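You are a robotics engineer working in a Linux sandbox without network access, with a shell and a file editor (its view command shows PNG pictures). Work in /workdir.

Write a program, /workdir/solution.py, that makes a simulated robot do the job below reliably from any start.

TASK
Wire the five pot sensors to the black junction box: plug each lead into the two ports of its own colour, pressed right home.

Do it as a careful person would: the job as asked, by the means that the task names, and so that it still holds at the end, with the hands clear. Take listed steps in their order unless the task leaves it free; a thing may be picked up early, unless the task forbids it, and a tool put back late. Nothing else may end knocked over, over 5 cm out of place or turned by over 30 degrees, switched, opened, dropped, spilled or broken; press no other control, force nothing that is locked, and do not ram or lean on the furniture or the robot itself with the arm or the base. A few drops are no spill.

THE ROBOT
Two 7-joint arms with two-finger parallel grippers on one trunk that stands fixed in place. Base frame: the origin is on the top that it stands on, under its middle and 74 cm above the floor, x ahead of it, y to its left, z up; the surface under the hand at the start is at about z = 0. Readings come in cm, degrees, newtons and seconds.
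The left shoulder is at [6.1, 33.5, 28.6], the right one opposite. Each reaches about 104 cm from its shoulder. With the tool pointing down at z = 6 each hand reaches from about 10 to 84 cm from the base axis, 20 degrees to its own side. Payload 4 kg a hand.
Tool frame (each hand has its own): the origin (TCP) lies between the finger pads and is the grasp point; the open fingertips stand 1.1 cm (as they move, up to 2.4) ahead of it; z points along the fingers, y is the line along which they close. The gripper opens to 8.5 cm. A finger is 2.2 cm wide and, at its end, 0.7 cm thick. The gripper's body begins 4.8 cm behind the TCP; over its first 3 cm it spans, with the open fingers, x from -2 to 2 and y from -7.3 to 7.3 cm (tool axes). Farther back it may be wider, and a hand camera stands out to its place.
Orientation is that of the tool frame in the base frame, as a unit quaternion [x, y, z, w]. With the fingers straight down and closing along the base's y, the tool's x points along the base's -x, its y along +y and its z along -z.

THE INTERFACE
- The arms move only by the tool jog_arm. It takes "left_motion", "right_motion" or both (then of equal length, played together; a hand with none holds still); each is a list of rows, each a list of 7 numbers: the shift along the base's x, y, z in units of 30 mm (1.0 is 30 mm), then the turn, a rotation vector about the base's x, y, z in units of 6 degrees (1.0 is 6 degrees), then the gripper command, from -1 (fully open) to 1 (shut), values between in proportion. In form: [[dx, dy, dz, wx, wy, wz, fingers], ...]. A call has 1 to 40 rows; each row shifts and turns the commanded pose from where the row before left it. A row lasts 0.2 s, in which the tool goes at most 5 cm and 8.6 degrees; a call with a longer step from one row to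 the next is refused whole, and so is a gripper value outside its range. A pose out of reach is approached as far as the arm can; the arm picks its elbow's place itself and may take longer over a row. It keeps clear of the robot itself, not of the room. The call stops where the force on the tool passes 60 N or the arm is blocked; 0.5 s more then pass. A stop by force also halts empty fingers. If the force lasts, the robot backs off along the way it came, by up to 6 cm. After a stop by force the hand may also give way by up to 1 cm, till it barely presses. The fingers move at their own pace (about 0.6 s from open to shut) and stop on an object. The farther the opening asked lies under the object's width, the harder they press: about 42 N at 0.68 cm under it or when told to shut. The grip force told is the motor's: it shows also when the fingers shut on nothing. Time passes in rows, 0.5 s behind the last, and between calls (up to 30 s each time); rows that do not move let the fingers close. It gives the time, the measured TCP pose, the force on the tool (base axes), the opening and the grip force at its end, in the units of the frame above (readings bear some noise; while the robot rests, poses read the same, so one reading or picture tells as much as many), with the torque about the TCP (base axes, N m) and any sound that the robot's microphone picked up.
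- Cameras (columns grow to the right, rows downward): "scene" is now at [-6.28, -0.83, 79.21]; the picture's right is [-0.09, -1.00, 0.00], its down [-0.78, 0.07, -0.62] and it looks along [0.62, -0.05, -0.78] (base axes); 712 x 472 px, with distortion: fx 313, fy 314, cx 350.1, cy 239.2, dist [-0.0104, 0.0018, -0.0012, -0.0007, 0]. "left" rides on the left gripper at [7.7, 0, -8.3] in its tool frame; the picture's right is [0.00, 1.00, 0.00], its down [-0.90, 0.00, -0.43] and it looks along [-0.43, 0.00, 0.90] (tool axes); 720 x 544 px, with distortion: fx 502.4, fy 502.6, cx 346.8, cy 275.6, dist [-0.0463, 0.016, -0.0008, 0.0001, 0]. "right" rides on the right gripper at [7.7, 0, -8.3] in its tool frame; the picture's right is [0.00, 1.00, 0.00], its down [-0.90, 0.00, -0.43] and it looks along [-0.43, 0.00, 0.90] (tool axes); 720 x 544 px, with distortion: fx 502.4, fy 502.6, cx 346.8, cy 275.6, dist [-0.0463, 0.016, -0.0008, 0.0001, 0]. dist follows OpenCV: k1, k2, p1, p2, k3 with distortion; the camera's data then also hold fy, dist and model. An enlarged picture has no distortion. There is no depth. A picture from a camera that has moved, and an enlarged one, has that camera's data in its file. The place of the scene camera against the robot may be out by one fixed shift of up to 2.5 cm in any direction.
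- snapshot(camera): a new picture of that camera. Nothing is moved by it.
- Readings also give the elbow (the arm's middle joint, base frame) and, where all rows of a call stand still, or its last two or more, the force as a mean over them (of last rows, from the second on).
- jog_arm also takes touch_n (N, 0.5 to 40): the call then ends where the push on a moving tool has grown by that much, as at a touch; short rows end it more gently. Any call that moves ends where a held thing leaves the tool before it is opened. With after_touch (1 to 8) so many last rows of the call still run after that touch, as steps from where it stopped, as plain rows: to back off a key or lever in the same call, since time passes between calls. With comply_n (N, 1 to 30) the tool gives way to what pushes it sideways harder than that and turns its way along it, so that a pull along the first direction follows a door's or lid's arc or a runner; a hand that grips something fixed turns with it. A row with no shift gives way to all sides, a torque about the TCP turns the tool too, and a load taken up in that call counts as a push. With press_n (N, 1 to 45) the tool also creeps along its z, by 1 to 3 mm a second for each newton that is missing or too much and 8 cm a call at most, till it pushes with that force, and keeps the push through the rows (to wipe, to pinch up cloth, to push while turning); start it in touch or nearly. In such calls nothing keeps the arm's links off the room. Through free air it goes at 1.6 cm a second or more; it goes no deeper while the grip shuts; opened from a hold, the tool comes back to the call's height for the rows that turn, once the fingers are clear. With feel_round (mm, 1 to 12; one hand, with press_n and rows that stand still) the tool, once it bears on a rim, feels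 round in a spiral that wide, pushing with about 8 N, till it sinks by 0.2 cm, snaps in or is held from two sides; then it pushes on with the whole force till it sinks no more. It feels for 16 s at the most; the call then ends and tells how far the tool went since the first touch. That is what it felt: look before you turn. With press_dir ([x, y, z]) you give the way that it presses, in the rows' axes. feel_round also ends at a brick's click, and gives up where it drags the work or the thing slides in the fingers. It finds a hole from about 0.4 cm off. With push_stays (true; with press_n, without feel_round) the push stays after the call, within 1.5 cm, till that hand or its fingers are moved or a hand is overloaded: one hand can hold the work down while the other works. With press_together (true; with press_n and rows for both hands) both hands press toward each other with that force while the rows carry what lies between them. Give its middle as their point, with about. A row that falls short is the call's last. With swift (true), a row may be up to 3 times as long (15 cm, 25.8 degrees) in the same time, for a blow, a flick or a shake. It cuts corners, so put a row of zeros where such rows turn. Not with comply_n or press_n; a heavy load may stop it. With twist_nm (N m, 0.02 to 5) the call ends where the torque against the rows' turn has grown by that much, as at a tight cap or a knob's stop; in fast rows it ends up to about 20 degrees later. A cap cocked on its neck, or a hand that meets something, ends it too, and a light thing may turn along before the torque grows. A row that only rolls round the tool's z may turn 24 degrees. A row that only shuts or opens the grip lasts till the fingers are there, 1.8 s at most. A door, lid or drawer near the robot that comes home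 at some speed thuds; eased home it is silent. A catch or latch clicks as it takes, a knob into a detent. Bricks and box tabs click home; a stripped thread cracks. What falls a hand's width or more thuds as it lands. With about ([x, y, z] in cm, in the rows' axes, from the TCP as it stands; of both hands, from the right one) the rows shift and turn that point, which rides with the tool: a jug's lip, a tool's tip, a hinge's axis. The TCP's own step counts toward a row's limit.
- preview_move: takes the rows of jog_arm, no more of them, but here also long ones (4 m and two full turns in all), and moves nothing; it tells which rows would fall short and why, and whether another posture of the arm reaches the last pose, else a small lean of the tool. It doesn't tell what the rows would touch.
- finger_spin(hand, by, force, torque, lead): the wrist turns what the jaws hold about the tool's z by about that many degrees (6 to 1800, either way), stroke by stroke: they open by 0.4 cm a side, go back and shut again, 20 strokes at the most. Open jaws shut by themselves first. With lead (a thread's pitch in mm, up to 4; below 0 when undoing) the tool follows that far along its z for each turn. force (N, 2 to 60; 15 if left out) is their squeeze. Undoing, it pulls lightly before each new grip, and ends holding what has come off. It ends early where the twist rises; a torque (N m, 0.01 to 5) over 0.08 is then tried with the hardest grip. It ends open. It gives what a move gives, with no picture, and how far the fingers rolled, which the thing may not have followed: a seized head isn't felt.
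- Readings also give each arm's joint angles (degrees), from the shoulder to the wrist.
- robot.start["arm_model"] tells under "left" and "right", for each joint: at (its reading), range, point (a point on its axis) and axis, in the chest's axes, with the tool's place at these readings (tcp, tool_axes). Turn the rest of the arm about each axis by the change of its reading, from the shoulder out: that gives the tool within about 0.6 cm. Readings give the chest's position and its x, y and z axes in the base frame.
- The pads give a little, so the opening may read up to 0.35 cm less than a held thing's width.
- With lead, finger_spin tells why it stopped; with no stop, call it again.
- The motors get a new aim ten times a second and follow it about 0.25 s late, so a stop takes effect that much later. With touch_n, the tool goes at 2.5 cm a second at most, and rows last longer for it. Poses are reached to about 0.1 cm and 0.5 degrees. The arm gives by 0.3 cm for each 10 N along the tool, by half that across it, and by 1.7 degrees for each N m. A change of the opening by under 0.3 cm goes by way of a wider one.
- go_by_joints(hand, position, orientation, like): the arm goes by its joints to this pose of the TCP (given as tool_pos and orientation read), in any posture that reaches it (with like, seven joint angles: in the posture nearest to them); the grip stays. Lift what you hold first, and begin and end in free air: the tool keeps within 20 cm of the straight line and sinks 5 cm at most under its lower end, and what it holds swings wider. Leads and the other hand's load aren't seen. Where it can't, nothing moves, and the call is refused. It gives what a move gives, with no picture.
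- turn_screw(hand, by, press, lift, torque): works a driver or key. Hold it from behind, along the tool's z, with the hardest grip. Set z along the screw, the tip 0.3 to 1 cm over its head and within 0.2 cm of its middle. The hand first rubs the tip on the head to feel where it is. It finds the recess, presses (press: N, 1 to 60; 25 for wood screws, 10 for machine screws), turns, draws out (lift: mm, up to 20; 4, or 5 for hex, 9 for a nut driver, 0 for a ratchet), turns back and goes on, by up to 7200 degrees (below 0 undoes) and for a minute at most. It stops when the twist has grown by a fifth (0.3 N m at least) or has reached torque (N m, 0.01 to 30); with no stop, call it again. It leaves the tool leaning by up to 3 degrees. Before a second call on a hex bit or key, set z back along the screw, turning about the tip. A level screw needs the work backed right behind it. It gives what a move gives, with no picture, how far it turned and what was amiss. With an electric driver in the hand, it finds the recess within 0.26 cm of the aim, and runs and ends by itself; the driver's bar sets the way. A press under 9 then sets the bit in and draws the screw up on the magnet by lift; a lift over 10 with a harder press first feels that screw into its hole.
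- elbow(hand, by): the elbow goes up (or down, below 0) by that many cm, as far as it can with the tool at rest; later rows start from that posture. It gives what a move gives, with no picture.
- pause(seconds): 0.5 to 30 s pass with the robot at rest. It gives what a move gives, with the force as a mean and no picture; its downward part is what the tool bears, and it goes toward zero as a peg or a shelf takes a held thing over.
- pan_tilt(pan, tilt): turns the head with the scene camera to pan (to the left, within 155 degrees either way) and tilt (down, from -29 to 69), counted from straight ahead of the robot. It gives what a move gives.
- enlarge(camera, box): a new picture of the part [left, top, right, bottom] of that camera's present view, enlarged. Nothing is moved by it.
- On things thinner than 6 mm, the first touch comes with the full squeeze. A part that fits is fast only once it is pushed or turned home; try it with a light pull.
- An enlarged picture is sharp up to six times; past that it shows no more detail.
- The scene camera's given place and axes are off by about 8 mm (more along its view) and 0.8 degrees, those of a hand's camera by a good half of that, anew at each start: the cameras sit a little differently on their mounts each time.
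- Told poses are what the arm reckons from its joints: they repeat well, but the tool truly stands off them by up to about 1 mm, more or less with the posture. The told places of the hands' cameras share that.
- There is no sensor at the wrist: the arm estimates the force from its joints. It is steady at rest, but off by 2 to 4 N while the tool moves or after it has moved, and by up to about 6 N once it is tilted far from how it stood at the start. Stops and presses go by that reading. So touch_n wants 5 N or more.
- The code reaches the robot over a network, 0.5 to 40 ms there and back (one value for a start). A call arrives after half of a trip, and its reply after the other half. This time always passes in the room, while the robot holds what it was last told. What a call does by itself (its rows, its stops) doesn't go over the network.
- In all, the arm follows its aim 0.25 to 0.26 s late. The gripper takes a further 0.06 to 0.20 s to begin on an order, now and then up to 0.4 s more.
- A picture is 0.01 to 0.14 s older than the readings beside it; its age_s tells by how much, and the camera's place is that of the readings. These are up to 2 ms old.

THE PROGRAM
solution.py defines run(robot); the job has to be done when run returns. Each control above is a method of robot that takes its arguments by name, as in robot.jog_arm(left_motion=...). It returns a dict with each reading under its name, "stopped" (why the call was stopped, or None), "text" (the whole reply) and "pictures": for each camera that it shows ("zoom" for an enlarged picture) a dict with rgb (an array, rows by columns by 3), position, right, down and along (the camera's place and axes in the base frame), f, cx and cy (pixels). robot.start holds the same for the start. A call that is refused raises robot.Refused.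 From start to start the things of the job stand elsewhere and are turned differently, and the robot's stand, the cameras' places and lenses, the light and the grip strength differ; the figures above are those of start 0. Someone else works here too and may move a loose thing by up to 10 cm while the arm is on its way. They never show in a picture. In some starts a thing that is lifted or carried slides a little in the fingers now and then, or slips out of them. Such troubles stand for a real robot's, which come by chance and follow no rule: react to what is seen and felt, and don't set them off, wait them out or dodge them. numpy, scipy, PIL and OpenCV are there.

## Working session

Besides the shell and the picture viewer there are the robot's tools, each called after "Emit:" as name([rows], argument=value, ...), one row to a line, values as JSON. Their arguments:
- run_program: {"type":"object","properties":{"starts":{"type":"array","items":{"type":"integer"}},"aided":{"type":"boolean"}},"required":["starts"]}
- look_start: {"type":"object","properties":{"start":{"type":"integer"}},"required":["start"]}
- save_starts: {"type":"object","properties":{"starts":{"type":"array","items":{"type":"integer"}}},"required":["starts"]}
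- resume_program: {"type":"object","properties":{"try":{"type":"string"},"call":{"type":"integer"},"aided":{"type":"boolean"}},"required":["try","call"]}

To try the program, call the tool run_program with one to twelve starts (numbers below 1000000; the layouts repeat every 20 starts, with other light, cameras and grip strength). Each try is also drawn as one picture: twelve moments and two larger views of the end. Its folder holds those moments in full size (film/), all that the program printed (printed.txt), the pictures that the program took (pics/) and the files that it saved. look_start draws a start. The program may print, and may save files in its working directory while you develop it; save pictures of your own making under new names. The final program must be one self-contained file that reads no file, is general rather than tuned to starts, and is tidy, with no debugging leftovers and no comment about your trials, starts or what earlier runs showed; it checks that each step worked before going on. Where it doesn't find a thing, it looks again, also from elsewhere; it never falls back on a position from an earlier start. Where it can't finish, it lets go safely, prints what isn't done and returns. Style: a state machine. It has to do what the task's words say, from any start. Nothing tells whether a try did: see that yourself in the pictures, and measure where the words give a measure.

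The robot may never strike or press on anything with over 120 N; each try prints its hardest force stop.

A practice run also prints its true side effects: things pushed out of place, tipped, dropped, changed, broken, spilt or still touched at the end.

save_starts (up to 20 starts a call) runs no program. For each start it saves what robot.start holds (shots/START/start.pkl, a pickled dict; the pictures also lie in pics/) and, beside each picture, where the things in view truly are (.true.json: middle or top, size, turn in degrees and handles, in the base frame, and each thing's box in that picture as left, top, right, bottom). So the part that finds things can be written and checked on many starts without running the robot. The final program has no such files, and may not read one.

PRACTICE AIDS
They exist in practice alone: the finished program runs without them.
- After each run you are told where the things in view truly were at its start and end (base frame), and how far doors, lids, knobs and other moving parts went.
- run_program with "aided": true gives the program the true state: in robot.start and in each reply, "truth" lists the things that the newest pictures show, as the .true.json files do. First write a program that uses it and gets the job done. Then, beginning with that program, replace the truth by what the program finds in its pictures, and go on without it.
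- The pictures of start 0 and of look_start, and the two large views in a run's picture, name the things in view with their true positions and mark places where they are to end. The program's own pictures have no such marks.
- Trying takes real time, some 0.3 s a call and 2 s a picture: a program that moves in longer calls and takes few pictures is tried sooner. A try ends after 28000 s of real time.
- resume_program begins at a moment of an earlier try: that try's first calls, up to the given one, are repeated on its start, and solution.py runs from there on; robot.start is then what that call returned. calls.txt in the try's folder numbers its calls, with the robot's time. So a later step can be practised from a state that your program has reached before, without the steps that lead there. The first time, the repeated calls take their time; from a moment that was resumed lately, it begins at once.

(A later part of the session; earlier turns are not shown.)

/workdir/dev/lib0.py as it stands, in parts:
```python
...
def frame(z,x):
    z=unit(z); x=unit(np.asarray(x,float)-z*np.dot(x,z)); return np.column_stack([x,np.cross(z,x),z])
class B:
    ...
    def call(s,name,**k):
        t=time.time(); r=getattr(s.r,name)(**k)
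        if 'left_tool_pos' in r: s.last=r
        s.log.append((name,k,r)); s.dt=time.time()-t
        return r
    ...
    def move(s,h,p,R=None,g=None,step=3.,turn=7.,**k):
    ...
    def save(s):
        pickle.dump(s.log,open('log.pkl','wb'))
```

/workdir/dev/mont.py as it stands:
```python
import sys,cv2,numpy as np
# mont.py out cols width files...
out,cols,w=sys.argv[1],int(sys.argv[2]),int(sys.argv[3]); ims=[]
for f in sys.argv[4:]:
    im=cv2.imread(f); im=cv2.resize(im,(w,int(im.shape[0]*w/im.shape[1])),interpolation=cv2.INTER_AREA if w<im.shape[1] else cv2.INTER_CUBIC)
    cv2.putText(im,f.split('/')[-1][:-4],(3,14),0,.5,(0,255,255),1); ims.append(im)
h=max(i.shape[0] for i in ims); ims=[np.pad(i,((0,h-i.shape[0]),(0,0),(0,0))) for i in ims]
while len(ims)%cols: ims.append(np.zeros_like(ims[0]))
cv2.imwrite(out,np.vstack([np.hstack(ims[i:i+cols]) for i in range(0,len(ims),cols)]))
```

```bash
cd /workdir/runs/003_start4; head -c 1800 printed.txt; ls pics/*.png;  cd pics; python3 /workdir/dev/mont.py /workdir/view/a.png 4 500 $(ls *.png | grep -v 000_)
```

```text
left to [38.  41.3 10. ] err [-0.06  0.04  0.05] 0.16 F [1.9, -1.7, 0.8] w 3.25 0.0 J [-46.8, 29.6, -43.0, 123.7, 32.6, 38.5, 161.2] stop None t 2.8 dt 2.9 []
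left to [38.  41.3  3.2] err [-0.01 -0.01  0.02] 0.28 F [0.4, -1.5, 0.0] w 3.25 0.0 J [-37.1, 37.6, -30.9, 127.2, 44.8, 26.6, 150.1] stop None t 3.9 dt 1.0 []
left to [38.  41.3  1.2] err [ 0.08 -0.02  1.15] 0.16 F [0.5, 1.5, 2.5] w 3.25 0.0 J [-35.7, 38.6, -29.1, 127.4, 46.6, 24.9, 148.5] stop stopped in row 1 (left hand): the force on the tool changed by as much as was asked; the commanded pose now lies on the row's line, as far along as the tool got t 5.2 dt 1.1 []
time: 5.2
left_tool_pos: [38.08, 41.28, 2.35]
left_orientation: [0.0, 1.0, 0.001, -0.001]
left_wrist_force: [0.5, 1.5, 2.5]
left_torque: [-0.18, 0.15, 0.08]
left_width: 3.25
left_finger_force: 0.0
left_joint angles: [-35.7, 38.6, -29.1, 127.4, 46.6, 24.9, 148.5]
left_elbow: [26.8, 48.71, 61.59]
righ
left to [38.08 41.28  2.75] err [-0.08  0.06 -0.05] 0.51 F [-0.2, 3.0, -0.4] w 3.25 0.0 J [-36.1, 37.9, -29.3, 127.9, 46.6, 24.6, 148.5] stop None t 5.9 dt 1.5 []
left fingers 1 1.4 34.1 [0.8, 3.0, -0.3] None
left to [38.  41.3  8. ] err [-0.02 -0.05  0.01] 0.23 F [0.7, -0.3, -0.2] w 1.4 33.1 J [-44.8, 32.2, -40.7, 125.0, 36.6, 35.2, 157.5] stop None t 8.3 dt 1.5 []
[('red lead', [48.7, 42.2, 1.8], None, None), ('red plug', [38.0, 41.2, 6.1], 151.0, 91), ('red plug', [38.2, 45.3, 0.7], -95.0, 90)]
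left to [38.  41.3 16. ] err [0.   0.06 0.  ] 0.26 F [0.9, -0.5, -2.7] w 1.4 33.7 J [-59.6, 27.1, -60.3, 118.5, 30.2, 51.6, 162.2] stop None t 9.5 dt 1.9 []
[('red lead', [48.2, 41.8, 6.0], None, None), ('red plug', [38.0, 41.3, 14.0], 150.0, 92), ('red plug', [38.2, 46.0, 0.7], -96.0, 90)]
left to [38.  41.3 26. ] err [ 0.03 -0.1  -0.02] 0.26 F [1.1, -0.2, -1.1pics/000_left.png
pics/000_right.png
pics/000_scene.png
pics/007_left.png
pics/009_zoom.png
pics/011_zoom.png
pics/014_zoom.png
pics/016_zoom.png
pics/018_right.png
pics/021_right.png
pics/023_zoom.png
pics/026_zoom.png
pics/029_zoom.png
```

View /workdir/view/a.png

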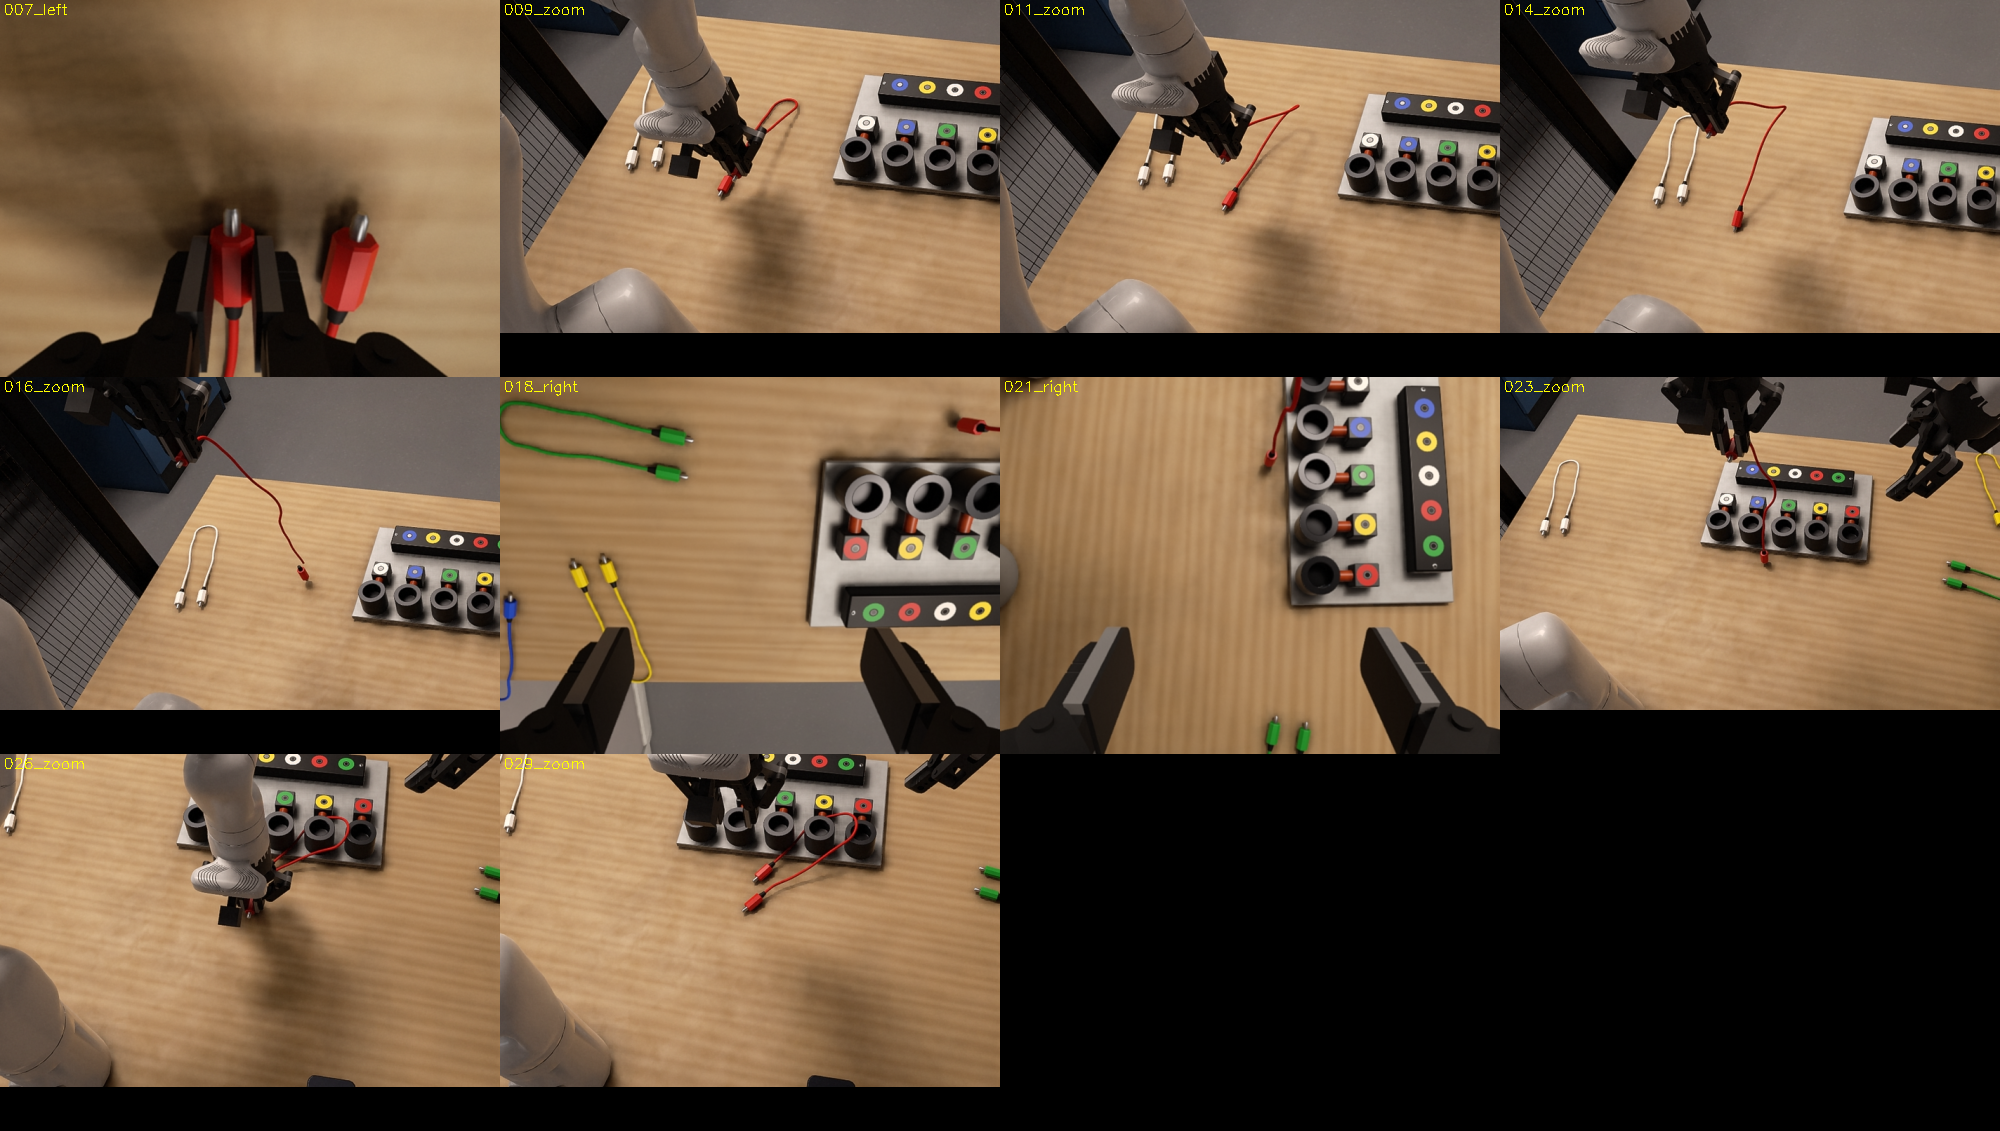

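```bash
cd /workdir
cat > dev/ortho.py <<'E'
import pickle,cv2,numpy as np
def project(c,P):
    d=np.asarray(P,float)-c['position']; z=d@c['along']; x=d@c['right']/z; y=d@c['down']/z
    if c.get('dist') is not None:
        k1,k2,p1,p2,k3=c['dist']; r2=x*x+y*y; g=1+r2*(k1+r2*(k2+r2*k3))
        x,y=x*g+2*p1*x*y+p2*(r2+2*x*x), y*g+p1*(r2+2*y*y)+2*p2*x*y
    return np.stack([c['cx']+c['f']*x,c['cy']+c.get('fy',c['f'])*y],-1)
if __name__=='__main__':
    ims=[]
    for s in range(20):
        c=pickle.load(open(f'shots/{s}/start.pkl','rb'))['pictures']['scene']
        X,Y=np.meshgrid(np.arange(95,-5,-.5),np.arange(95,-95,-.5),indexing='ij')
        uv=project(c,np.stack([X,Y,0*X],-1)).astype(np.float32)
        im=cv2.remap(c['rgb'][:,:,::-1],uv[...,0],uv[...,1],cv2.INTER_LINEAR)
        for y in (-50,-60,-70): cv2.line(im,(int((95-y)*2),0),(int((95-y)*2),200),(255,255,0),1)
        cv2.line(im,(0,50),(380,50),(255,255,0),1)
        cv2.putText(im,str(s),(5,25),0,.8,(0,255,255),2); ims.append(im)
    cv2.imwrite('view/a.png',np.vstack([np.hstack(ims[i:i+4]) for i in range(0,20,4)]))
E
python3 dev/ortho.py
```

```text
(no output)
```

View /workdir/view/a.png

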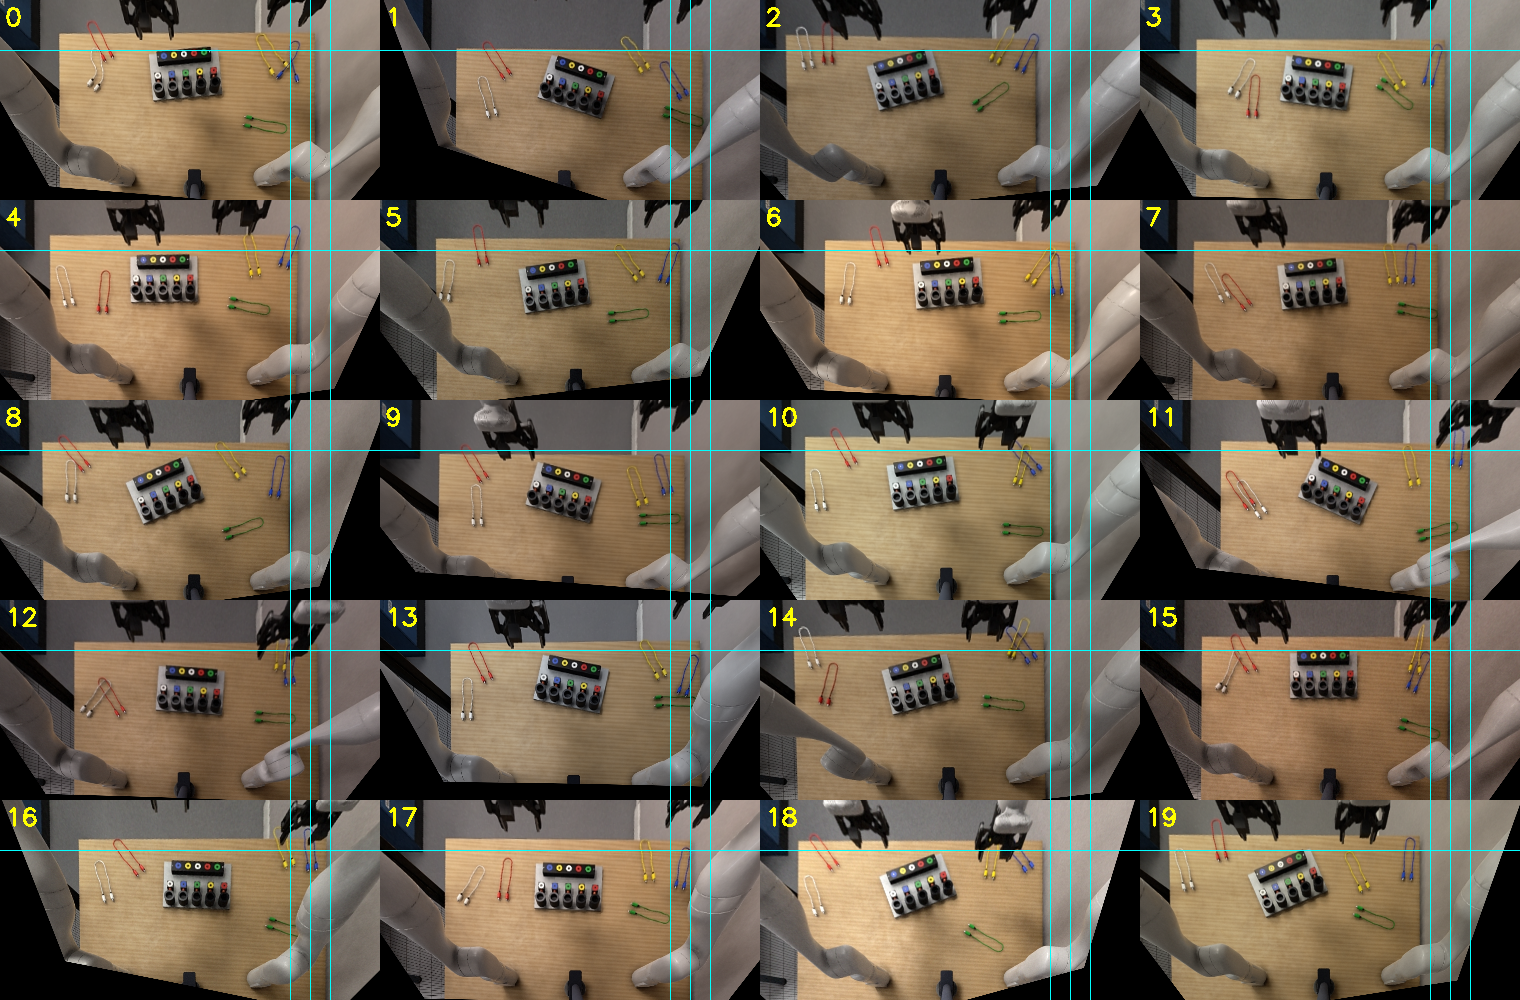

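```bash
cd /workdir
cat > dev/kin.py <<'E'
import numpy as np,pickle
from scipy.spatial.transform import Rotation as Rot
np.set_printoptions(precision=2, suppress=True, linewidth=160)
class Kin:
    def __init__(s,start,h):
        m=start['arm_model'][h]; s.at=np.radians(m['at']); s.rng=np.radians(m['range'])
        s.pt=np.array(m['point'])+start['chest position']; s.ax=np.array(m['axis']); s.ax/=np.linalg.norm(s.ax,axis=1)[:,None]
        s.tcp=np.array(m['tcp'])+start['chest position']; s.R=Rot.from_matrix(np.array(m['tool_axes']).T).as_matrix()
    def fk(s,q):
        R=np.eye(3); t=np.zeros(3); P=[];A=[]
        Rs=Rot.from_rotvec(s.ax*(q-s.at)[:,None]).as_matrix()
        for i in range(7):
            P.append(R@s.pt[i]+t); A.append(R@s.ax[i])
            t=t+R@(s.pt[i]-Rs[i]@s.pt[i]); R=R@Rs[i]
        return R@s.tcp+t,R@s.R,np.array(P),np.array(A)
    def jac(s,q):
        p,R,P,A=s.fk(q); return p,R,P,np.vstack([np.cross(A,p-P).T/100,A.T])
    def follow(s,q,p1,R1,n=30,W=None,q0=None,k=0):
        p0,R0,_,_=s.fk(q); w=Rot.from_matrix(R1@R0.T).as_rotvec(); W=np.ones(7) if W is None else W
        for i in range(1,n+1):
            pt=p0+(p1-p0)*i/n; Rt=Rot.from_rotvec(w*i/n).as_matrix()@R0
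            for it in range(3):
                p,R,P,J=s.jac(q); e=np.r_[(pt-p)/100,Rot.from_matrix(Rt@R.T).as_rotvec()]
                Ji=(W[:,None]*J.T)@np.linalg.inv(J@(W[:,None]*J.T)+1e-6*np.eye(6))
                q=q+Ji@e
                if q0 is not None and it==0: q=q+k*(np.eye(7)-Ji@J)@(q0-q)
        return q
if __name__=='__main__':
  st=pickle.load(open('shots/4/start.pkl','rb'))
  for run in ('002','003'):
    L=pickle.load(open(f'runs/{run}_start4/log.pkl','rb')); prev=st
    for name,k,r in L:
        if name!='jog_arm': continue
        h='left' if 'left_motion' in k else 'right'; K=Kin(st,h)
        q0=np.radians(prev[h+'_joint angles']); q1=np.radians(r[h+'_joint angles'])
        p,R,P,A=K.fk(q1); qq=K.follow(q0,p,R); qb=K.follow(q0,p,R,q0=K.at,k=.5)
        print(h,'fkerr',p-r[h+'_tool_pos'],'dq',np.degrees(q1-q0).round(0),'minnorm err',np.degrees(qq-q1)[[0,2]],'nearest-start err',np.degrees(qb-q1)[[0,2]],r[h+'_elbow'])
        prev=r
E
python3 dev/kin.py
```

```text
right fkerr [0.05 0.   0.04] dq [ -5.  10.   7.  31.  12. -39.  -3.] minnorm err [0.42 0.62] nearest-start err [0.14 0.21] [27.41, -35.61, 64.7]
left fkerr [0.05 0.02 0.01] dq [  7.  23.   7.  -8.  11. -12.  -2.] minnorm err [0.2  0.39] nearest-start err [0.61 1.21] [34.5, 31.8, 59.51]
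left fkerr [-0.01  0.03  0.03] dq [ -2. -15.  -5.  15.  -5.  -1.  -4.] minnorm err [0.27 0.43] nearest-start err [0.72 1.18] [25.61, 33.2, 65.79]
right fkerr [0.05 0.01 0.05] dq [-10. -16. -10. -20. -15.  34.  14.] minnorm err [0.61 0.87] nearest-start err [3.07 4.28] [15.91, -36.4, 69.31]
right fkerr [ 0.02  0.05 -0.01] dq [-17.  27.   4.  -1. -39.   1.  -5.] minnorm err [-0.68 -1.27] nearest-start err [-1.26 -2.37] [29.1, -48.39, 60.22]
left fkerr [ 0.04 -0.03  0.04] dq [ 14.  -4.  22.   0. -12.  -2. -79.] minnorm err [0.46 0.67] nearest-start err [0.18 0.27] [23.08, 28.8, 66.81]
left fkerr [ 0.05 -0.01 -0.  ] dq [-44.   9.  -3.  33.  19. -36.  20.] minnorm err [ 9.63 13.8 ] nearest-start err [ 7.   10.17] [19.38, 48.31, 65.41]
left fkerr [-0.02 -0.   -0.01] dq [ 10.   8.  12.   3.  12. -12. -11.] minnorm err [0.2  0.29] nearest-start err [4.42 6.32] [25.91, 48.78, 62.1]
left fkerr [0.05 0.01 0.03] dq [ 1.  1.  2.  0.  2. -2. -2.] minnorm err [0.07 0.1 ] nearest-start err [4.41 6.27] [26.8, 48.71, 61.59]
left fkerr [0.02 0.01 0.  ] dq [-0. -1. -0.  0.  0. -0.  0.] minnorm err [0.02 0.03] nearest-start err [4.49 6.37] [26.31, 48.6, 61.99]
left fkerr [ 0.03 -0.    0.  ] dq [0. 0. 0. 0. 0. 0. 0.] minnorm err [0. 0.] nearest-start err [4.5  6.38] [26.31, 48.6, 61.99]
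left fkerr [0.02 0.01 0.02] dq [ -9.  -6. -11.  -3. -10.  11.   9.] minnorm err [0.21 0.32] nearest-start err [5.75 8.41] [21.21, 48.99, 64.4]
left fkerr [0.04 0.   0.02] dq [-15.  -5. -20.  -7.  -6.  16.   5.] minnorm err [5.11 8.63] nearest-start err [16.97 25.54] [14.71, 49.51, 66.29]
left fkerr [ 0.05 -0.03  0.03] dq [-16.   2. -27. -11.   0.  21.  -3.] minnorm err [ 4.09 15.99] nearest-start err [39.04 62.82] [9.9, 52.5, 65.7]
left fkerr [-0.01 -0.01  0.03] dq [ -2.  -1. -13. -22.  -2.  26.   1.] minnorm err [-1.99  5.22] nearest-start err [45.81 82.45] [9.0, 52.29, 65.9]
left fkerr [ 0.01 -0.03 -0.  ] dq [ 39. -19.  16.   2. -19.  -8. -26.] minnorm err [0.4  1.63] nearest-start err [12.61 20.9 ] [10.4, 37.91, 70.2]
right fkerr [-0.02  0.07  0.06] dq [ -7. -18.   9.  19. -43. -16. -63.] minnorm err [-0.01 -0.01] nearest-start err [-0.73 -0.78] [7.9, -33.9, 70.6]
left fkerr [ 0.01  0.04 -0.  ] dq [ 45.  30.  46.  42.  45. -62. -44.] minnorm err [0.05 0.07] nearest-start err [14.28 20.41] [32.39, 30.81, 61.29]
left fkerr [ 0.    0.03 -0.  ] dq [0. 0. 0. 0. 0. 0. 0.] minnorm err [0. 0.] nearest-start err [16.26 23.12] [32.39, 30.81, 61.29]
left fkerr [0.01 0.05 0.01] dq [-32. -22. -36. -19. -36.  36.  33.] minnorm err [0.05 0.13] nearest-start err [21.99 31.83] [16.48, 39.22, 68.9]
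```

```bash
cd /workdir
cat dev/lib0.py > solution.py; cat >> solution.py <<'E'
def G(w): return 1-2*w/8.5
def slant(az,tilt):
    a,t=np.radians([az,tilt]); h=np.array([np.cos(a),np.sin(a),0])
    return frame(h*np.sin(t)+[0,0,-np.cos(t)],-h*np.cos(t)+[0,0,-np.sin(t)])
def aim(b,h,pt,R,d):
    cam=np.array(pt)-d*R@[-.43,0,.9]
    b.move(h,cam-R@[7.7,0,-8.3],R,step=4.5,turn=8); b.call('snapshot',camera=h)
def run(robot):
    b=B(robot); c=np.array([56.5,12.8,3.4])
    b.move('right',[44,-18,32],step=4.5)
    for az,t,d in [(0,-10,28),(0,15,27),(-50,0,29),(-90,10,30),(-90,30,27),(-45,30,26),(0,30,25)]:
        aim(b,'left',c,slant(az,t),d)
    b.move('left',[45,40,30],slant(0,0),step=4.5)
    for az,t,d in [(0,-10,28),(50,0,29),(90,10,30),(90,30,27),(45,30,26),(0,30,25)]:
        aim(b,'right',c,slant(az,t),d)
    # gripper from the side
    b.move('right',[45,-10,25],slant(0,30),g=G(1.4),step=4.5)
    aim(b,'left',[42,-10,29],slant(-90,55),34)
    b.move('right',[45,-10,25],slant(-90,0),g=G(1.4),step=4.5)
    b.call('snapshot',camera='left')
    b.save()
E
```

```text
(no output)
```

Emit:
run_program(starts=[4])

```text
start 4: the program ran to its end; ended at 33 s after 33 calls; force stops 0; side effects: none; picture: runs/004_start4/film.png
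truly, at the start (base frame, cm): red lead middle [49.0, 42.4, 0.3]; red plug middle [38.0, 41.3, 0.7], turned 88.0 degrees; red plug middle [38.2, 45.3, 0.7], turned 88.0 degrees; yellow lead middle [66.7, -29.7, 0.3]; yellow plug middle [56.3, -33.7, 0.7], turned 102.0 degrees; yellow plug middle [55.6, -29.8, 0.7], turned 102.0 degrees; green lead middle [39.2, -31.5, 0.3]; green plug middle [39.4, -20.4, 0.7], turned -10.0 degrees; green plug middle [43.3, -21.2, 0.7], turned -10.0 degrees; blue lead middle [70.9, -49.5, 0.3]; blue plug middle [60.0, -48.0, 0.7], turned 74.0 degrees; blue plug middle [61.2, -44.2, 0.7], turned 74.0 degrees; white lead middle [51.9, 62.7, 0.3]; white plug middle [41.9, 57.9, 0.7], turned 107.0 degrees; white plug middle [40.9, 61.8, 0.7], turned 107.0 degrees; sensor bar middle [52.5, 12.8, 2.7], turned 91.0 degrees
truly, at the end (base frame, cm): red lead middle [49.0, 42.4, 0.3]; red plug middle [38.0, 41.3, 0.7], turned 88.0 degrees; red plug middle [38.2, 45.3, 0.7], turned 88.0 degrees; yellow lead middle [66.7, -29.7, 0.3]; yellow plug middle [56.3, -33.7, 0.7], turned 102.0 degrees; yellow plug middle [55.6, -29.8, 0.7], turned 102.0 degrees; green lead middle [39.2, -31.5, 0.3]; green plug middle [39.4, -20.4, 0.7], turned -10.0 degrees; green plug middle [43.3, -21.2, 0.7], turned -10.0 degrees; blue lead middle [70.9, -49.5, 0.3]; blue plug middle [60.0, -48.0, 0.7], turned 74.0 degrees; blue plug middle [61.2, -44.2, 0.7], turned 74.0 degrees; sensor bar middle [52.5, 12.8, 2.7], turned 91.0 degrees
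0.2 J [6.6, 25.6, -32.6, 106.7, 33.8, 43.2, 121.4] stop None t 3.7 dt 1.5 []
left to [53.43 16.45 21.2 ] err [-0.02 -0.02  0.03] 0.36 F [-0.6, 1.7, 0.4] w 8.53 0.2 J [-15.3, 48.6, -69.4, 81.5, 45.1, 80.5, 175.5] stop None t 5.7 dt 2.0 []
left to [56.5  21.17 20.91] err [-1.88 -2.76  0.13] 24.0 F [1.9, 0.6, -0.2] w 8.53 0.1 J [-15.6, 82.0, -120.9, 83.0, 84.4, 117.5, 175.3] stop None t 7.4 dt 1.8 []
left to [56.5  24.19 15.3 ] err [-1.94 -5.61  5.6 ] 33.99 F [1.1, -0.1, 1.9] w 8.53 0.0 J [-16.4, 82.4, -121.3, 83.9, 84.2, 116.9, 175.3] stop None t 8.2 dt 0.9 []
left to [49.03 20.27 14.74] err [-0.07  0.03  0.  ] 0.22 F [2.9, -0.5, -0.8] w 8.53 0.1 J [-38.6, 89.5, -116.7, 125.0, 94.2, 88.8, 139.1] stop None t 9.8 dt 1.7 []
left to [46.76 12.8  14.17] err [-0.03 -0.01  0.1 ] 0.26 F [4.3, 0.3, -0.7] w 8.53 0.0 J [-9.5, 73.0, -99.7, 124.7, 98.0, 101.2, 65.8] stop None t 11.8 dt 2.0 []
left to [45 40 30] err [-0.06  0.04  0.  ] 0.68 F [0.0, -0.7, -1.6] w 8.53 0.0 J [-53.3, 60.9, -114.1, 91.2, 57.5, 110.0, 129.8] stop None t 13.8 dt 1.9 []
right to [55.16 12.8  20.8 ] err [-0.5  -1.31  0.45] 0.62 F [0.7, -0.2, 0.1] w 8.53 0.0 J [38.7, 70.5, -30.8, 4.2, 23.4, 112.8, 136.7] stop None t 16.4 dt 2.6 []
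right to [53.43  9.15 21.2 ] err [-0.03  0.02  0.04] 0.2 F [0.5, 0.1, 0.9] w 8.53 0.1 J [29.7, 54.3, -36.6, 45.2, 29.1, 87.3, 175.4] stop None t 18.6 dt 2.4 []
right to [56.5   4.43 20.91] err [-1.71  2.65  0.18] 23.46 F [0.7, 0.1, 0.9] w 8.53 0.2 J [16.7, 76.2, -108.3, 52.9, 89.1, 108.3, 175.1] stop None t 20.5 dt 2.0 []
right to [56.5   1.41 15.3 ] err [-1.59  5.09  5.25] 31.53 F [1.3, -0.3, 1.3] w 8.53 0.1 J [15.7, 80.4, -116.9, 56.8, 96.0, 111.3, 175.3] stop None t 21.3 dt 1.0 []
right to [49.03  5.33 14.74] err [ 0.03 -0.01  0.02] 0.22 F [1.7, 1.0, 0.7] w 8.53 0.1 J [0.7, 86.3, -108.6, 106.4, 107.7, 92.2, 120.3] stop None t 23.0 dt 1.5 []
right to [46.76 12.8  14.17] err [-0.05 -0.01  0.01] 0.31 F [1.0, 0.2, 1.0] w 8.53 0.0 J [25.9, 74.1, -88.1, 85.4, 102.1, 99.9, 71.1] stop None t 24.8 dt 1.8 []
right to [ 45 -10  25] err [-0.03  0.   -0.04] 0.36 F [1.4, 0.8, -0.3] w 1.45 0.0 J [-9.2, 55.9, -104.2, 114.4, 82.3, 96.6, 72.7] stop None t 26.6 dt 1.9 []
left to [42.   12.24 36.12] err [-0.03  0.04 -0.09] 0.25 F [1.0, -0.7, 2.0] w 8.53 0.0 J [-20.2, 95.7, -159.8, 107.4, 72.1, 102.4, 175.5] stop None t 29.9 dt 3.4 []
right to [ 45 -10  25] err [-0.05  0.06 -0.03] 0.23 F [0.4, -0.2, 1.1] w 1.45 0.1 J [-11.0, 55.6, -94.0, 87.5, 55.7, 94.6, 11.0] stop None t 33.3 dt 3.3 []
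```

```bash
cd /workdir/runs/004_start4/pics; F=$(ls *.png | grep -v 000_); python3 /workdir/dev/mont.py /workdir/view/a.png 5 330 $F;  python3 /workdir/dev/mont.py /workdir/view/b.png 2 720 $(echo "$F" | tail -2); python3 -c "
import cv2,numpy as np
a=cv2.imread('/workdir/view/a.png');b=cv2.imread('/workdir/view/b.png')
cv2.imwrite('/workdir/view/a.png',np.vstack([a,np.pad(b,((0,0),(0,a.shape[1]-b.shape[1]),(0,0)))]))"
```

```text
(no output)
```

View /workdir/view/a.png

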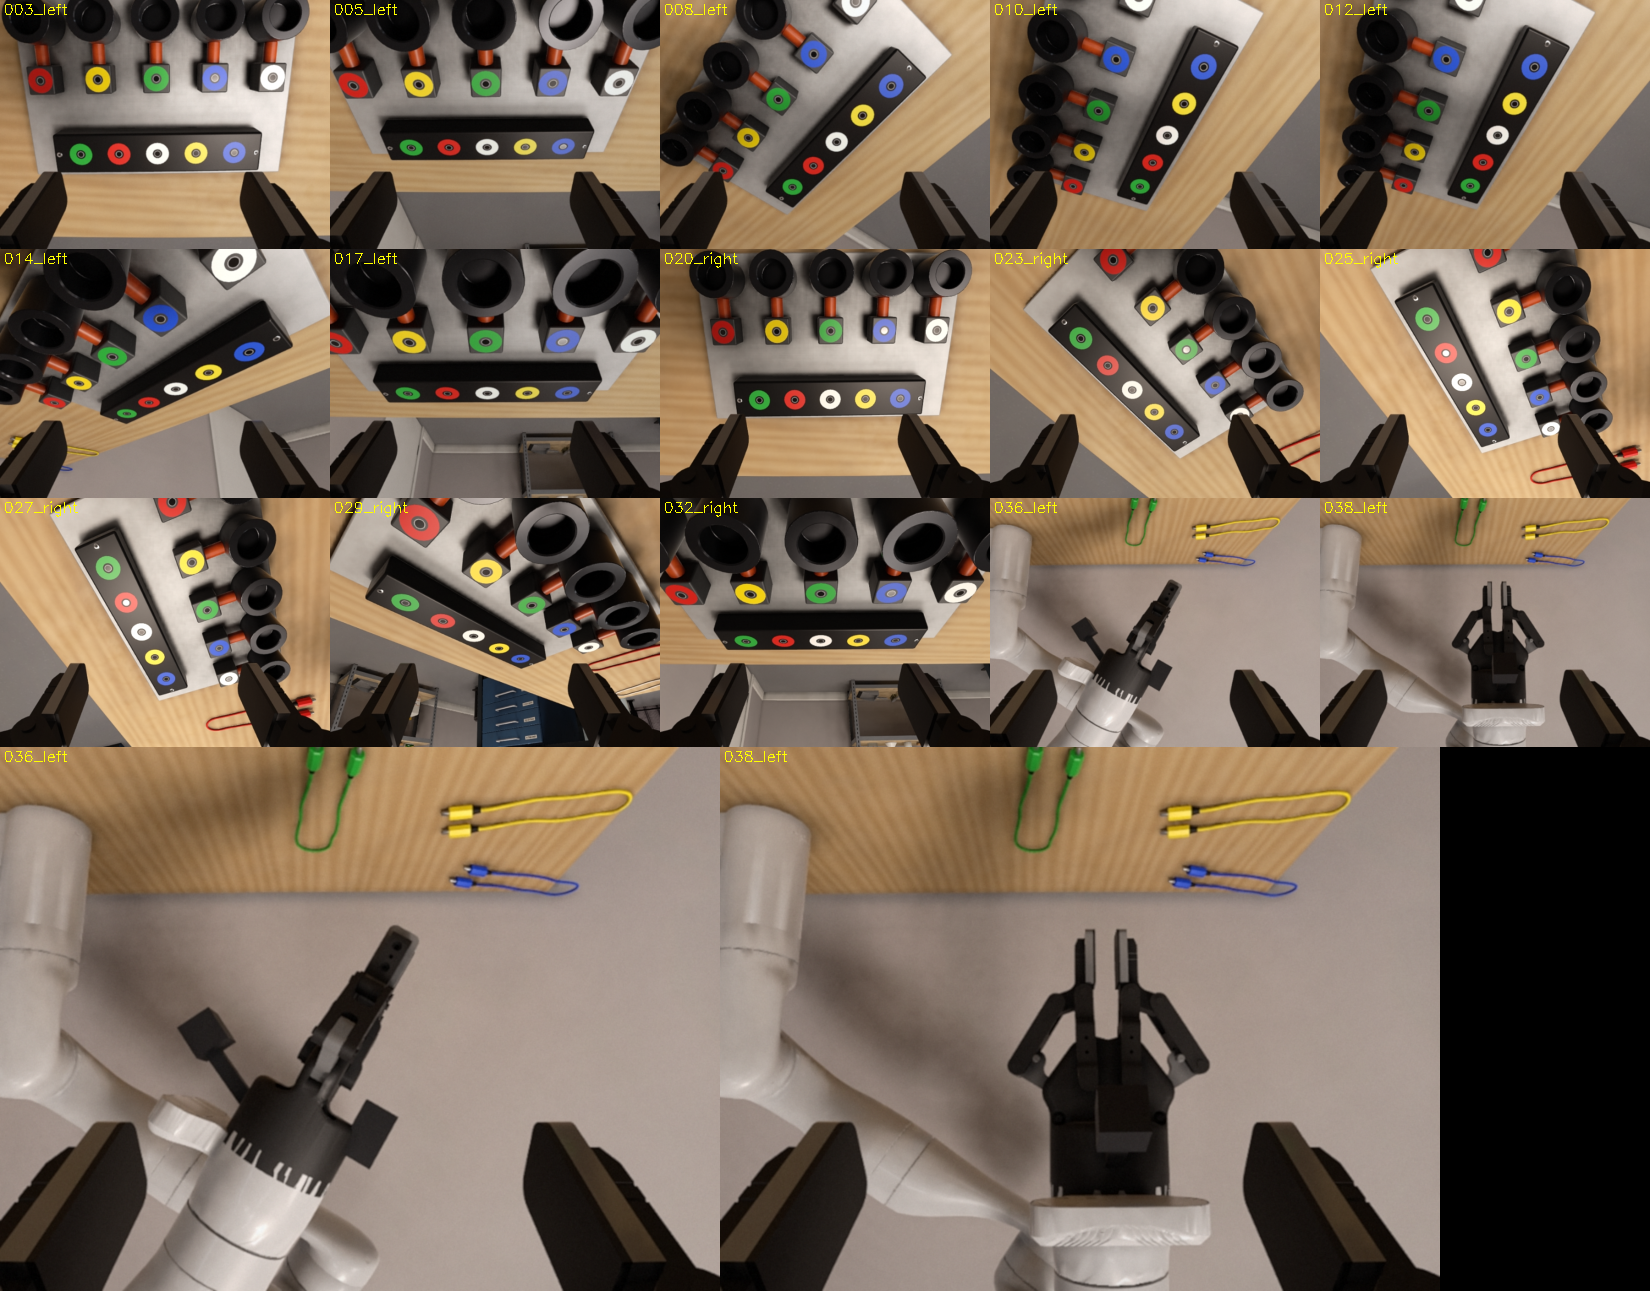

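```bash
cd /workdir; cat > dev/side.py <<'E'
import sys; sys.path.insert(0,'dev')
from ortho import *
from scipy.spatial.transform import Rotation as Rot
L=pickle.load(open('runs/004_start4/log.pkl','rb')); out=[]
for i,ax in ((-3,0),(-1,1)):
    c=L[i][2]['pictures']['left']; r=L[i-1][2] if i==-1 else L[i-1][2]
    p=np.array(r['right_tool_pos']); R=Rot.from_quat(r['right_orientation']).as_matrix()
    Z,X=np.meshgrid(np.arange(-21,4,.04),np.arange(-12,12,.04),indexing='ij')
    P=p+X[...,None]*R[:,ax]+Z[...,None]*R[:,2]
    uv=project(c,P).astype(np.float32); im=cv2.remap(c['rgb'][:,:,::-1],uv[...,0],uv[...,1],cv2.INTER_LINEAR)
    im=(255*(im/255.)**.55).astype(np.uint8)
    for x in range(-12,12,2): cv2.line(im,((x+12)*25,0),((x+12)*25,700),(255,255,0),1); cv2.putText(im,str(x),((x+12)*25,12),0,.4,(0,0,255))
    for z in range(-20,4,2): cv2.line(im,(0,(z+21)*25),(700,(z+21)*25),(255,255,0),1); cv2.putText(im,str(z),(0,(z+21)*25),0,.4,(0,0,255))
    out.append(im)
cv2.imwrite('view/a.png',np.hstack(out))
E
python3 dev/side.py
cat > dev/ba.py <<'E'
import sys; sys.path.insert(0,'dev')
from ortho import *
from scipy.spatial.transform import Rotation as Rot
from scipy.optimize import least_squares
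from scipy.ndimage import map_coordinates
np.set_printoptions(precision=3, suppress=True, linewidth=160)
def disc(c,P,lo=.6,hi=1.8):
    a=np.linspace(0,2*np.pi,48,endpoint=False); r=np.arange(lo,hi,.02); u=np.stack([np.cos(a),np.sin(a),0*a],1)
    uv=project(c,P+u[:,None]*r[None,:,None])
    if uv.min()<0 or uv[...,0].max()>719 or uv[...,1].max()>543: return None
    v=map_coordinates(c['rgb'].max(2).astype(float),[uv[...,1],uv[...,0]],order=1)
    g=v[:,:-4]-v[:,4:]; k=g.argmax(1); g0=g.max(1)
    w=np.clip(g-.5*g0[:,None],0,None)*(abs(np.arange(g.shape[1])-k[:,None])<8); rr=(w*r[2:-2]).sum(1)/(w.sum(1)+1e-9)
    pts=u[:,:2]*rr[:,None]
    s=least_squares(lambda x:np.linalg.norm(pts-x[:2],axis=1)-x[2],[0,0,1.15],loss='cauchy',f_scale=.03)
    return P+[s.x[0],s.x[1],0],s.x[2],(abs(s.fun)<.05).mean()
if __name__=='__main__':
  L=pickle.load(open('runs/004_start4/log.pkl','rb'))
  V=[(k['camera'],r['pictures'][k['camera']]) for n,k,r in L if n=='snapshot'][:13]
  Rb=Rot.from_euler('z',1,degrees=True).as_matrix()
  loc=np.array([[0,y,3.4] for y in (12,6,0,-6,-12)]+[[8,y,3.4] for y in (8,4,0,-4,-8)],float)
  # first guess from colour blobs of the first view
  c=V[0][1]; m=(c['rgb'].max(2).astype(int)-c['rgb'].min(2)>60)&(c['rgb'][...,1]>c['rgb'][...,0])&(c['rgb'][...,1]>c['rgb'][...,2])
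  n,l,st,ce=cv2.connectedComponentsWithStats(m.astype(np.uint8))
  G=[]
  for i in range(1,n):
    if st[i,4]>300:
        d=c['along']+c['right']*(ce[i,0]-c['cx'])/c['f']+c['down']*(ce[i,1]-c['cy'])/c['f']; G.append(Rb.T@(c['position']+d*(3.4-c['position'][2])/d[2]-[52.5,12.8,0]))
  print(G); loc[:5,0]=G[0][0]; loc[5:,0]=G[1][0]
  X=loc@Rb.T+[52.5,12.8,0]; cal={'left':np.zeros(6),'right':np.zeros(6)}
  def fix(c,k):
    A=np.column_stack([c['right'],c['down'],c['along']]); d=dict(c); d['position']=c['position']+A@k[:3]; A=A@Rot.from_rotvec(k[3:]).as_matrix(); d['right'],d['down'],d['along']=A.T; return d
  for it in range(4):
    obs=[]
    for vi,(h,c) in enumerate(V):
        cc=fix(c,cal[h])
        for j in range(10):
            o=disc(cc,X[j],*((.55,1.9) if it==0 else (.8,1.55)))
            if o is not None: o=disc(cc,o[0],.85,1.5)
            if o is not None and o[2]>.8: obs.append((vi,j,project(cc,o[0]),o[1]))
    def res(x):
        cs=[fix(c,x[30:36] if h=='left' else x[36:]) for h,c in V]
        return np.concatenate([project(cs[vi],x[:30].reshape(10,3)[j])-uv for vi,j,uv,_ in obs]+[x[30:]*np.tile([1,1,1,50,50,50],2)])
    s=least_squares(res,np.r_[X.ravel(),cal['left'],cal['right']],loss='soft_l1'); X=s.x[:30].reshape(10,3); cal={'left':s.x[30:36],'right':s.x[36:]}
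    print(len(obs),'rms',np.sqrt((s.fun**2).mean()),'rad',np.median([o[3] for o in obs]))
  print(X,(X-[52.5,12.8,0])@Rb,cal)
  e=s.fun[:-12].reshape(-1,2)
  for vi in range(13): m=[o[0]==vi for o in obs]; print(vi,sum(m),e[m].mean(0),e[m].std(0))
E
python3 dev/ba.py
```

```text
[array([-1.772, -0.327,  3.4  ]), array([ 7.337, -9.945,  3.4  ])]
46 rms 0.28935892634588134 rad 1.3508565431319255
84 rms 0.3586353049740921 rad 1.3796663204838862
88 rms 0.37218304241869304 rad 1.3852293461166978
96 rms 0.3720334902069218 rad 1.3839424807854268
[[ 15.519 -61.295 -43.123]
 [ 50.608  19.373   3.988]
 [ 50.616  12.854   3.987]
 [ 50.624   6.339   3.991]
 [ 50.633  -0.181   3.996]
 [ 59.541  22.235   3.8  ]
 [ 59.556  17.562   3.795]
 [ 59.565  12.88    3.792]
 [ 59.573   8.198   3.793]
 [ 91.671  26.134  70.786]] [[-38.269 -73.438 -43.123]
 [ -1.777   6.605   3.988]
 [ -1.883   0.087   3.987]
 [ -1.989  -6.428   3.991]
 [ -2.093 -12.947   3.996]
 [  7.204   9.311   3.8  ]
 [  7.138   4.638   3.795]
 [  7.066  -0.043   3.792]
 [  6.992  -4.725   3.793]
 [ 39.397  12.648  70.786]] {'left': array([ 0.543,  0.072,  0.278,  0.008, -0.007,  0.006]), 'right': array([-0.263, -0.088, -1.4  , -0.005,  0.006,  0.003])}
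0 8 [ 0.154 -0.152] [0.143 0.295]
1 8 [ 0.034 -0.167] [0.169 0.089]
2 8 [-0.209  0.178] [0.064 0.184]
3 8 [-0.184 -0.059] [0.119 0.078]
4 8 [-0.181 -0.184] [0.064 0.109]
5 7 [-0.162  0.599] [0.348 0.129]
6 6 [ 0.859 -0.125] [0.207 0.249]
7 8 [0.134 0.531] [0.249 0.279]
8 7 [-0.068  0.273] [0.099 0.218]
9 7 [ 0.122 -0.037] [0.05  0.186]
10 7 [-0.389 -0.673] [0.063 0.154]
11 7 [-0.175 -0.316] [0.181 0.211]
12 7 [0.353 0.155] [0.254 0.252]
```

View /workdir/view/a.png

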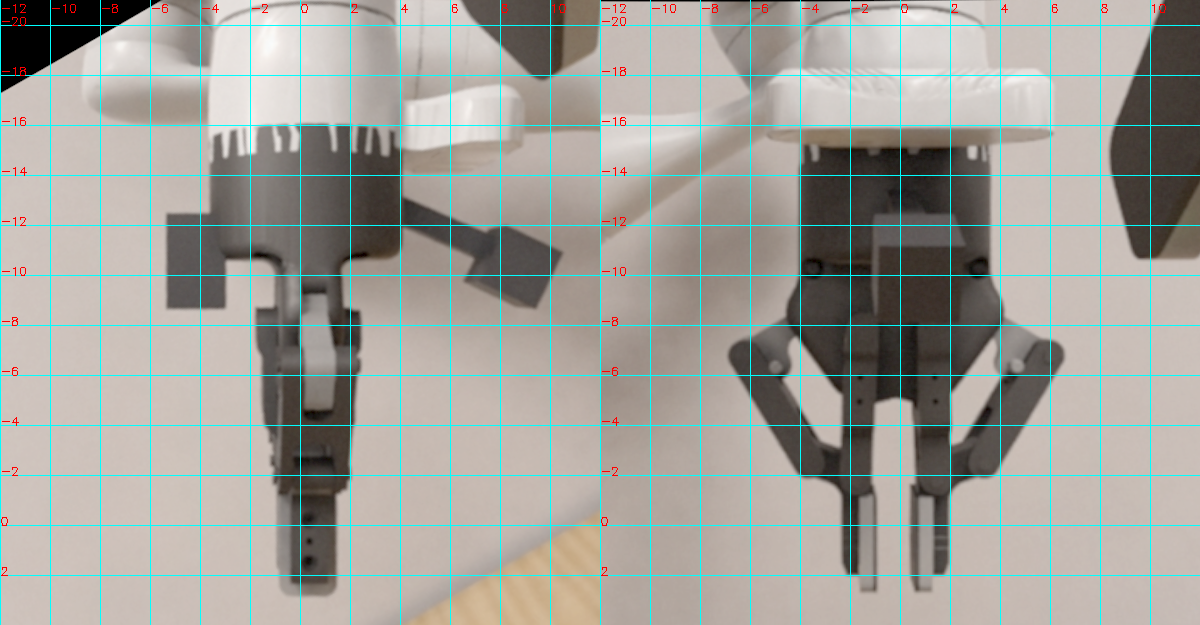

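```bash
cd /workdir; python3 - <<'E'
import re
s=open('dev/ba.py').read()
s=s.replace("(12,6,0,-6,-12)","(13,6.5,0,-6.5,-13)").replace("(8,4,0,-4,-8)","(9.4,4.7,0,-4.7,-9.4)").replace("loc[:5,0]=G[0][0]; loc[5:,0]=G[1][0]","loc[:5,0]=-1.9; loc[5:,0]=7.07; loc[:5,2]=4; loc[5:,2]=3.8").replace("cal={'left':np.zeros(6),'right':np.zeros(6)}","cal={'left':np.array([ 0.543,  0.072,  0.278,  0.008, -0.007,  0.006]),'right':np.array([-0.263, -0.088, -1.4  , -0.005,  0.006,  0.003])}").replace("range(4)","range(2)").replace("print(X,(X-[52.5,12.8,0])@Rb,cal)","print(X,cal,np.linalg.norm(np.diff(X,axis=0),axis=1),np.linalg.norm(X[2,:2]-X[7,:2]))")
s=s[:s.index("  e=s.fun")]+'''
  L=pickle.load(open('runs/002_start4/log.pkl','rb')); c=fix(L[2][2]['pictures']['zoom'],cal['right'])
  a=np.radians(80); d=np.array([np.cos(a),np.sin(a),0]); n=np.array([d[1],-d[0],0])
  T,S=np.meshgrid(np.arange(-1.5,1.5,.005),np.arange(-3,3,.005),indexing='ij'); out=[]
  for p in ([39.4,-20.4,.7],):
    uv=project(c,p+S[...,None]*d+T[...,None]*n).astype(np.float32); im=cv2.remap(c['rgb'][:,:,::-1],uv[...,0],uv[...,1],cv2.INTER_CUBIC)
    for x in range(0,1200,100): cv2.line(im,(x,0),(x,600),(255,255,0),1); cv2.putText(im,str(x/200-3),(x,12),0,.4,(0,0,255))
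    for x in range(0,600,100): cv2.line(im,(0,x),(1200,x),(255,255,0),1)
    out.append(im)
  c=fix(V[0][1],cal['left']); T,S=np.meshgrid(np.arange(-2,2,1/150),np.arange(-2,2,1/150),indexing='ij')
  uv=project(c,X[2]+np.stack([T,S,0*S],-1)).astype(np.float32); im=cv2.remap(c['rgb'][:,:,::-1],uv[...,0],uv[...,1],cv2.INTER_CUBIC)
  for x in range(0,600,75): cv2.line(im,(x,0),(x,600),(255,255,0),1)
  cv2.imwrite('view/a.png',np.hstack(out+[im[:600]]))
'''
open('dev/ba.py','w').write(s)
E
python3 dev/ba.py
```

```text
[array([-1.772, -0.327,  3.4  ]), array([ 7.337, -9.945,  3.4  ])]
119 rms 0.38558933670923046 rad 1.3855005510676386
121 rms 0.38439863815553155 rad 1.3808895575186988
[[50.57  25.775  4.035]
 [50.626 19.333  3.985]
 [50.644 12.845  3.987]
 [50.662  6.361  3.994]
 [50.683 -0.124  4.001]
 [59.522 22.206  3.793]
 [59.538 17.546  3.789]
 [59.553 12.885  3.789]
 [59.568  8.225  3.793]
 [59.581  3.566  3.796]] {'left': array([ 0.506,  0.07 ,  0.4  ,  0.008, -0.006,  0.005]), 'right': array([-0.293, -0.07 , -1.262, -0.004,  0.007,  0.002])} [ 6.442  6.488  6.484  6.485 24.016  4.66   4.661  4.66   4.658] 8.909534620234586
```

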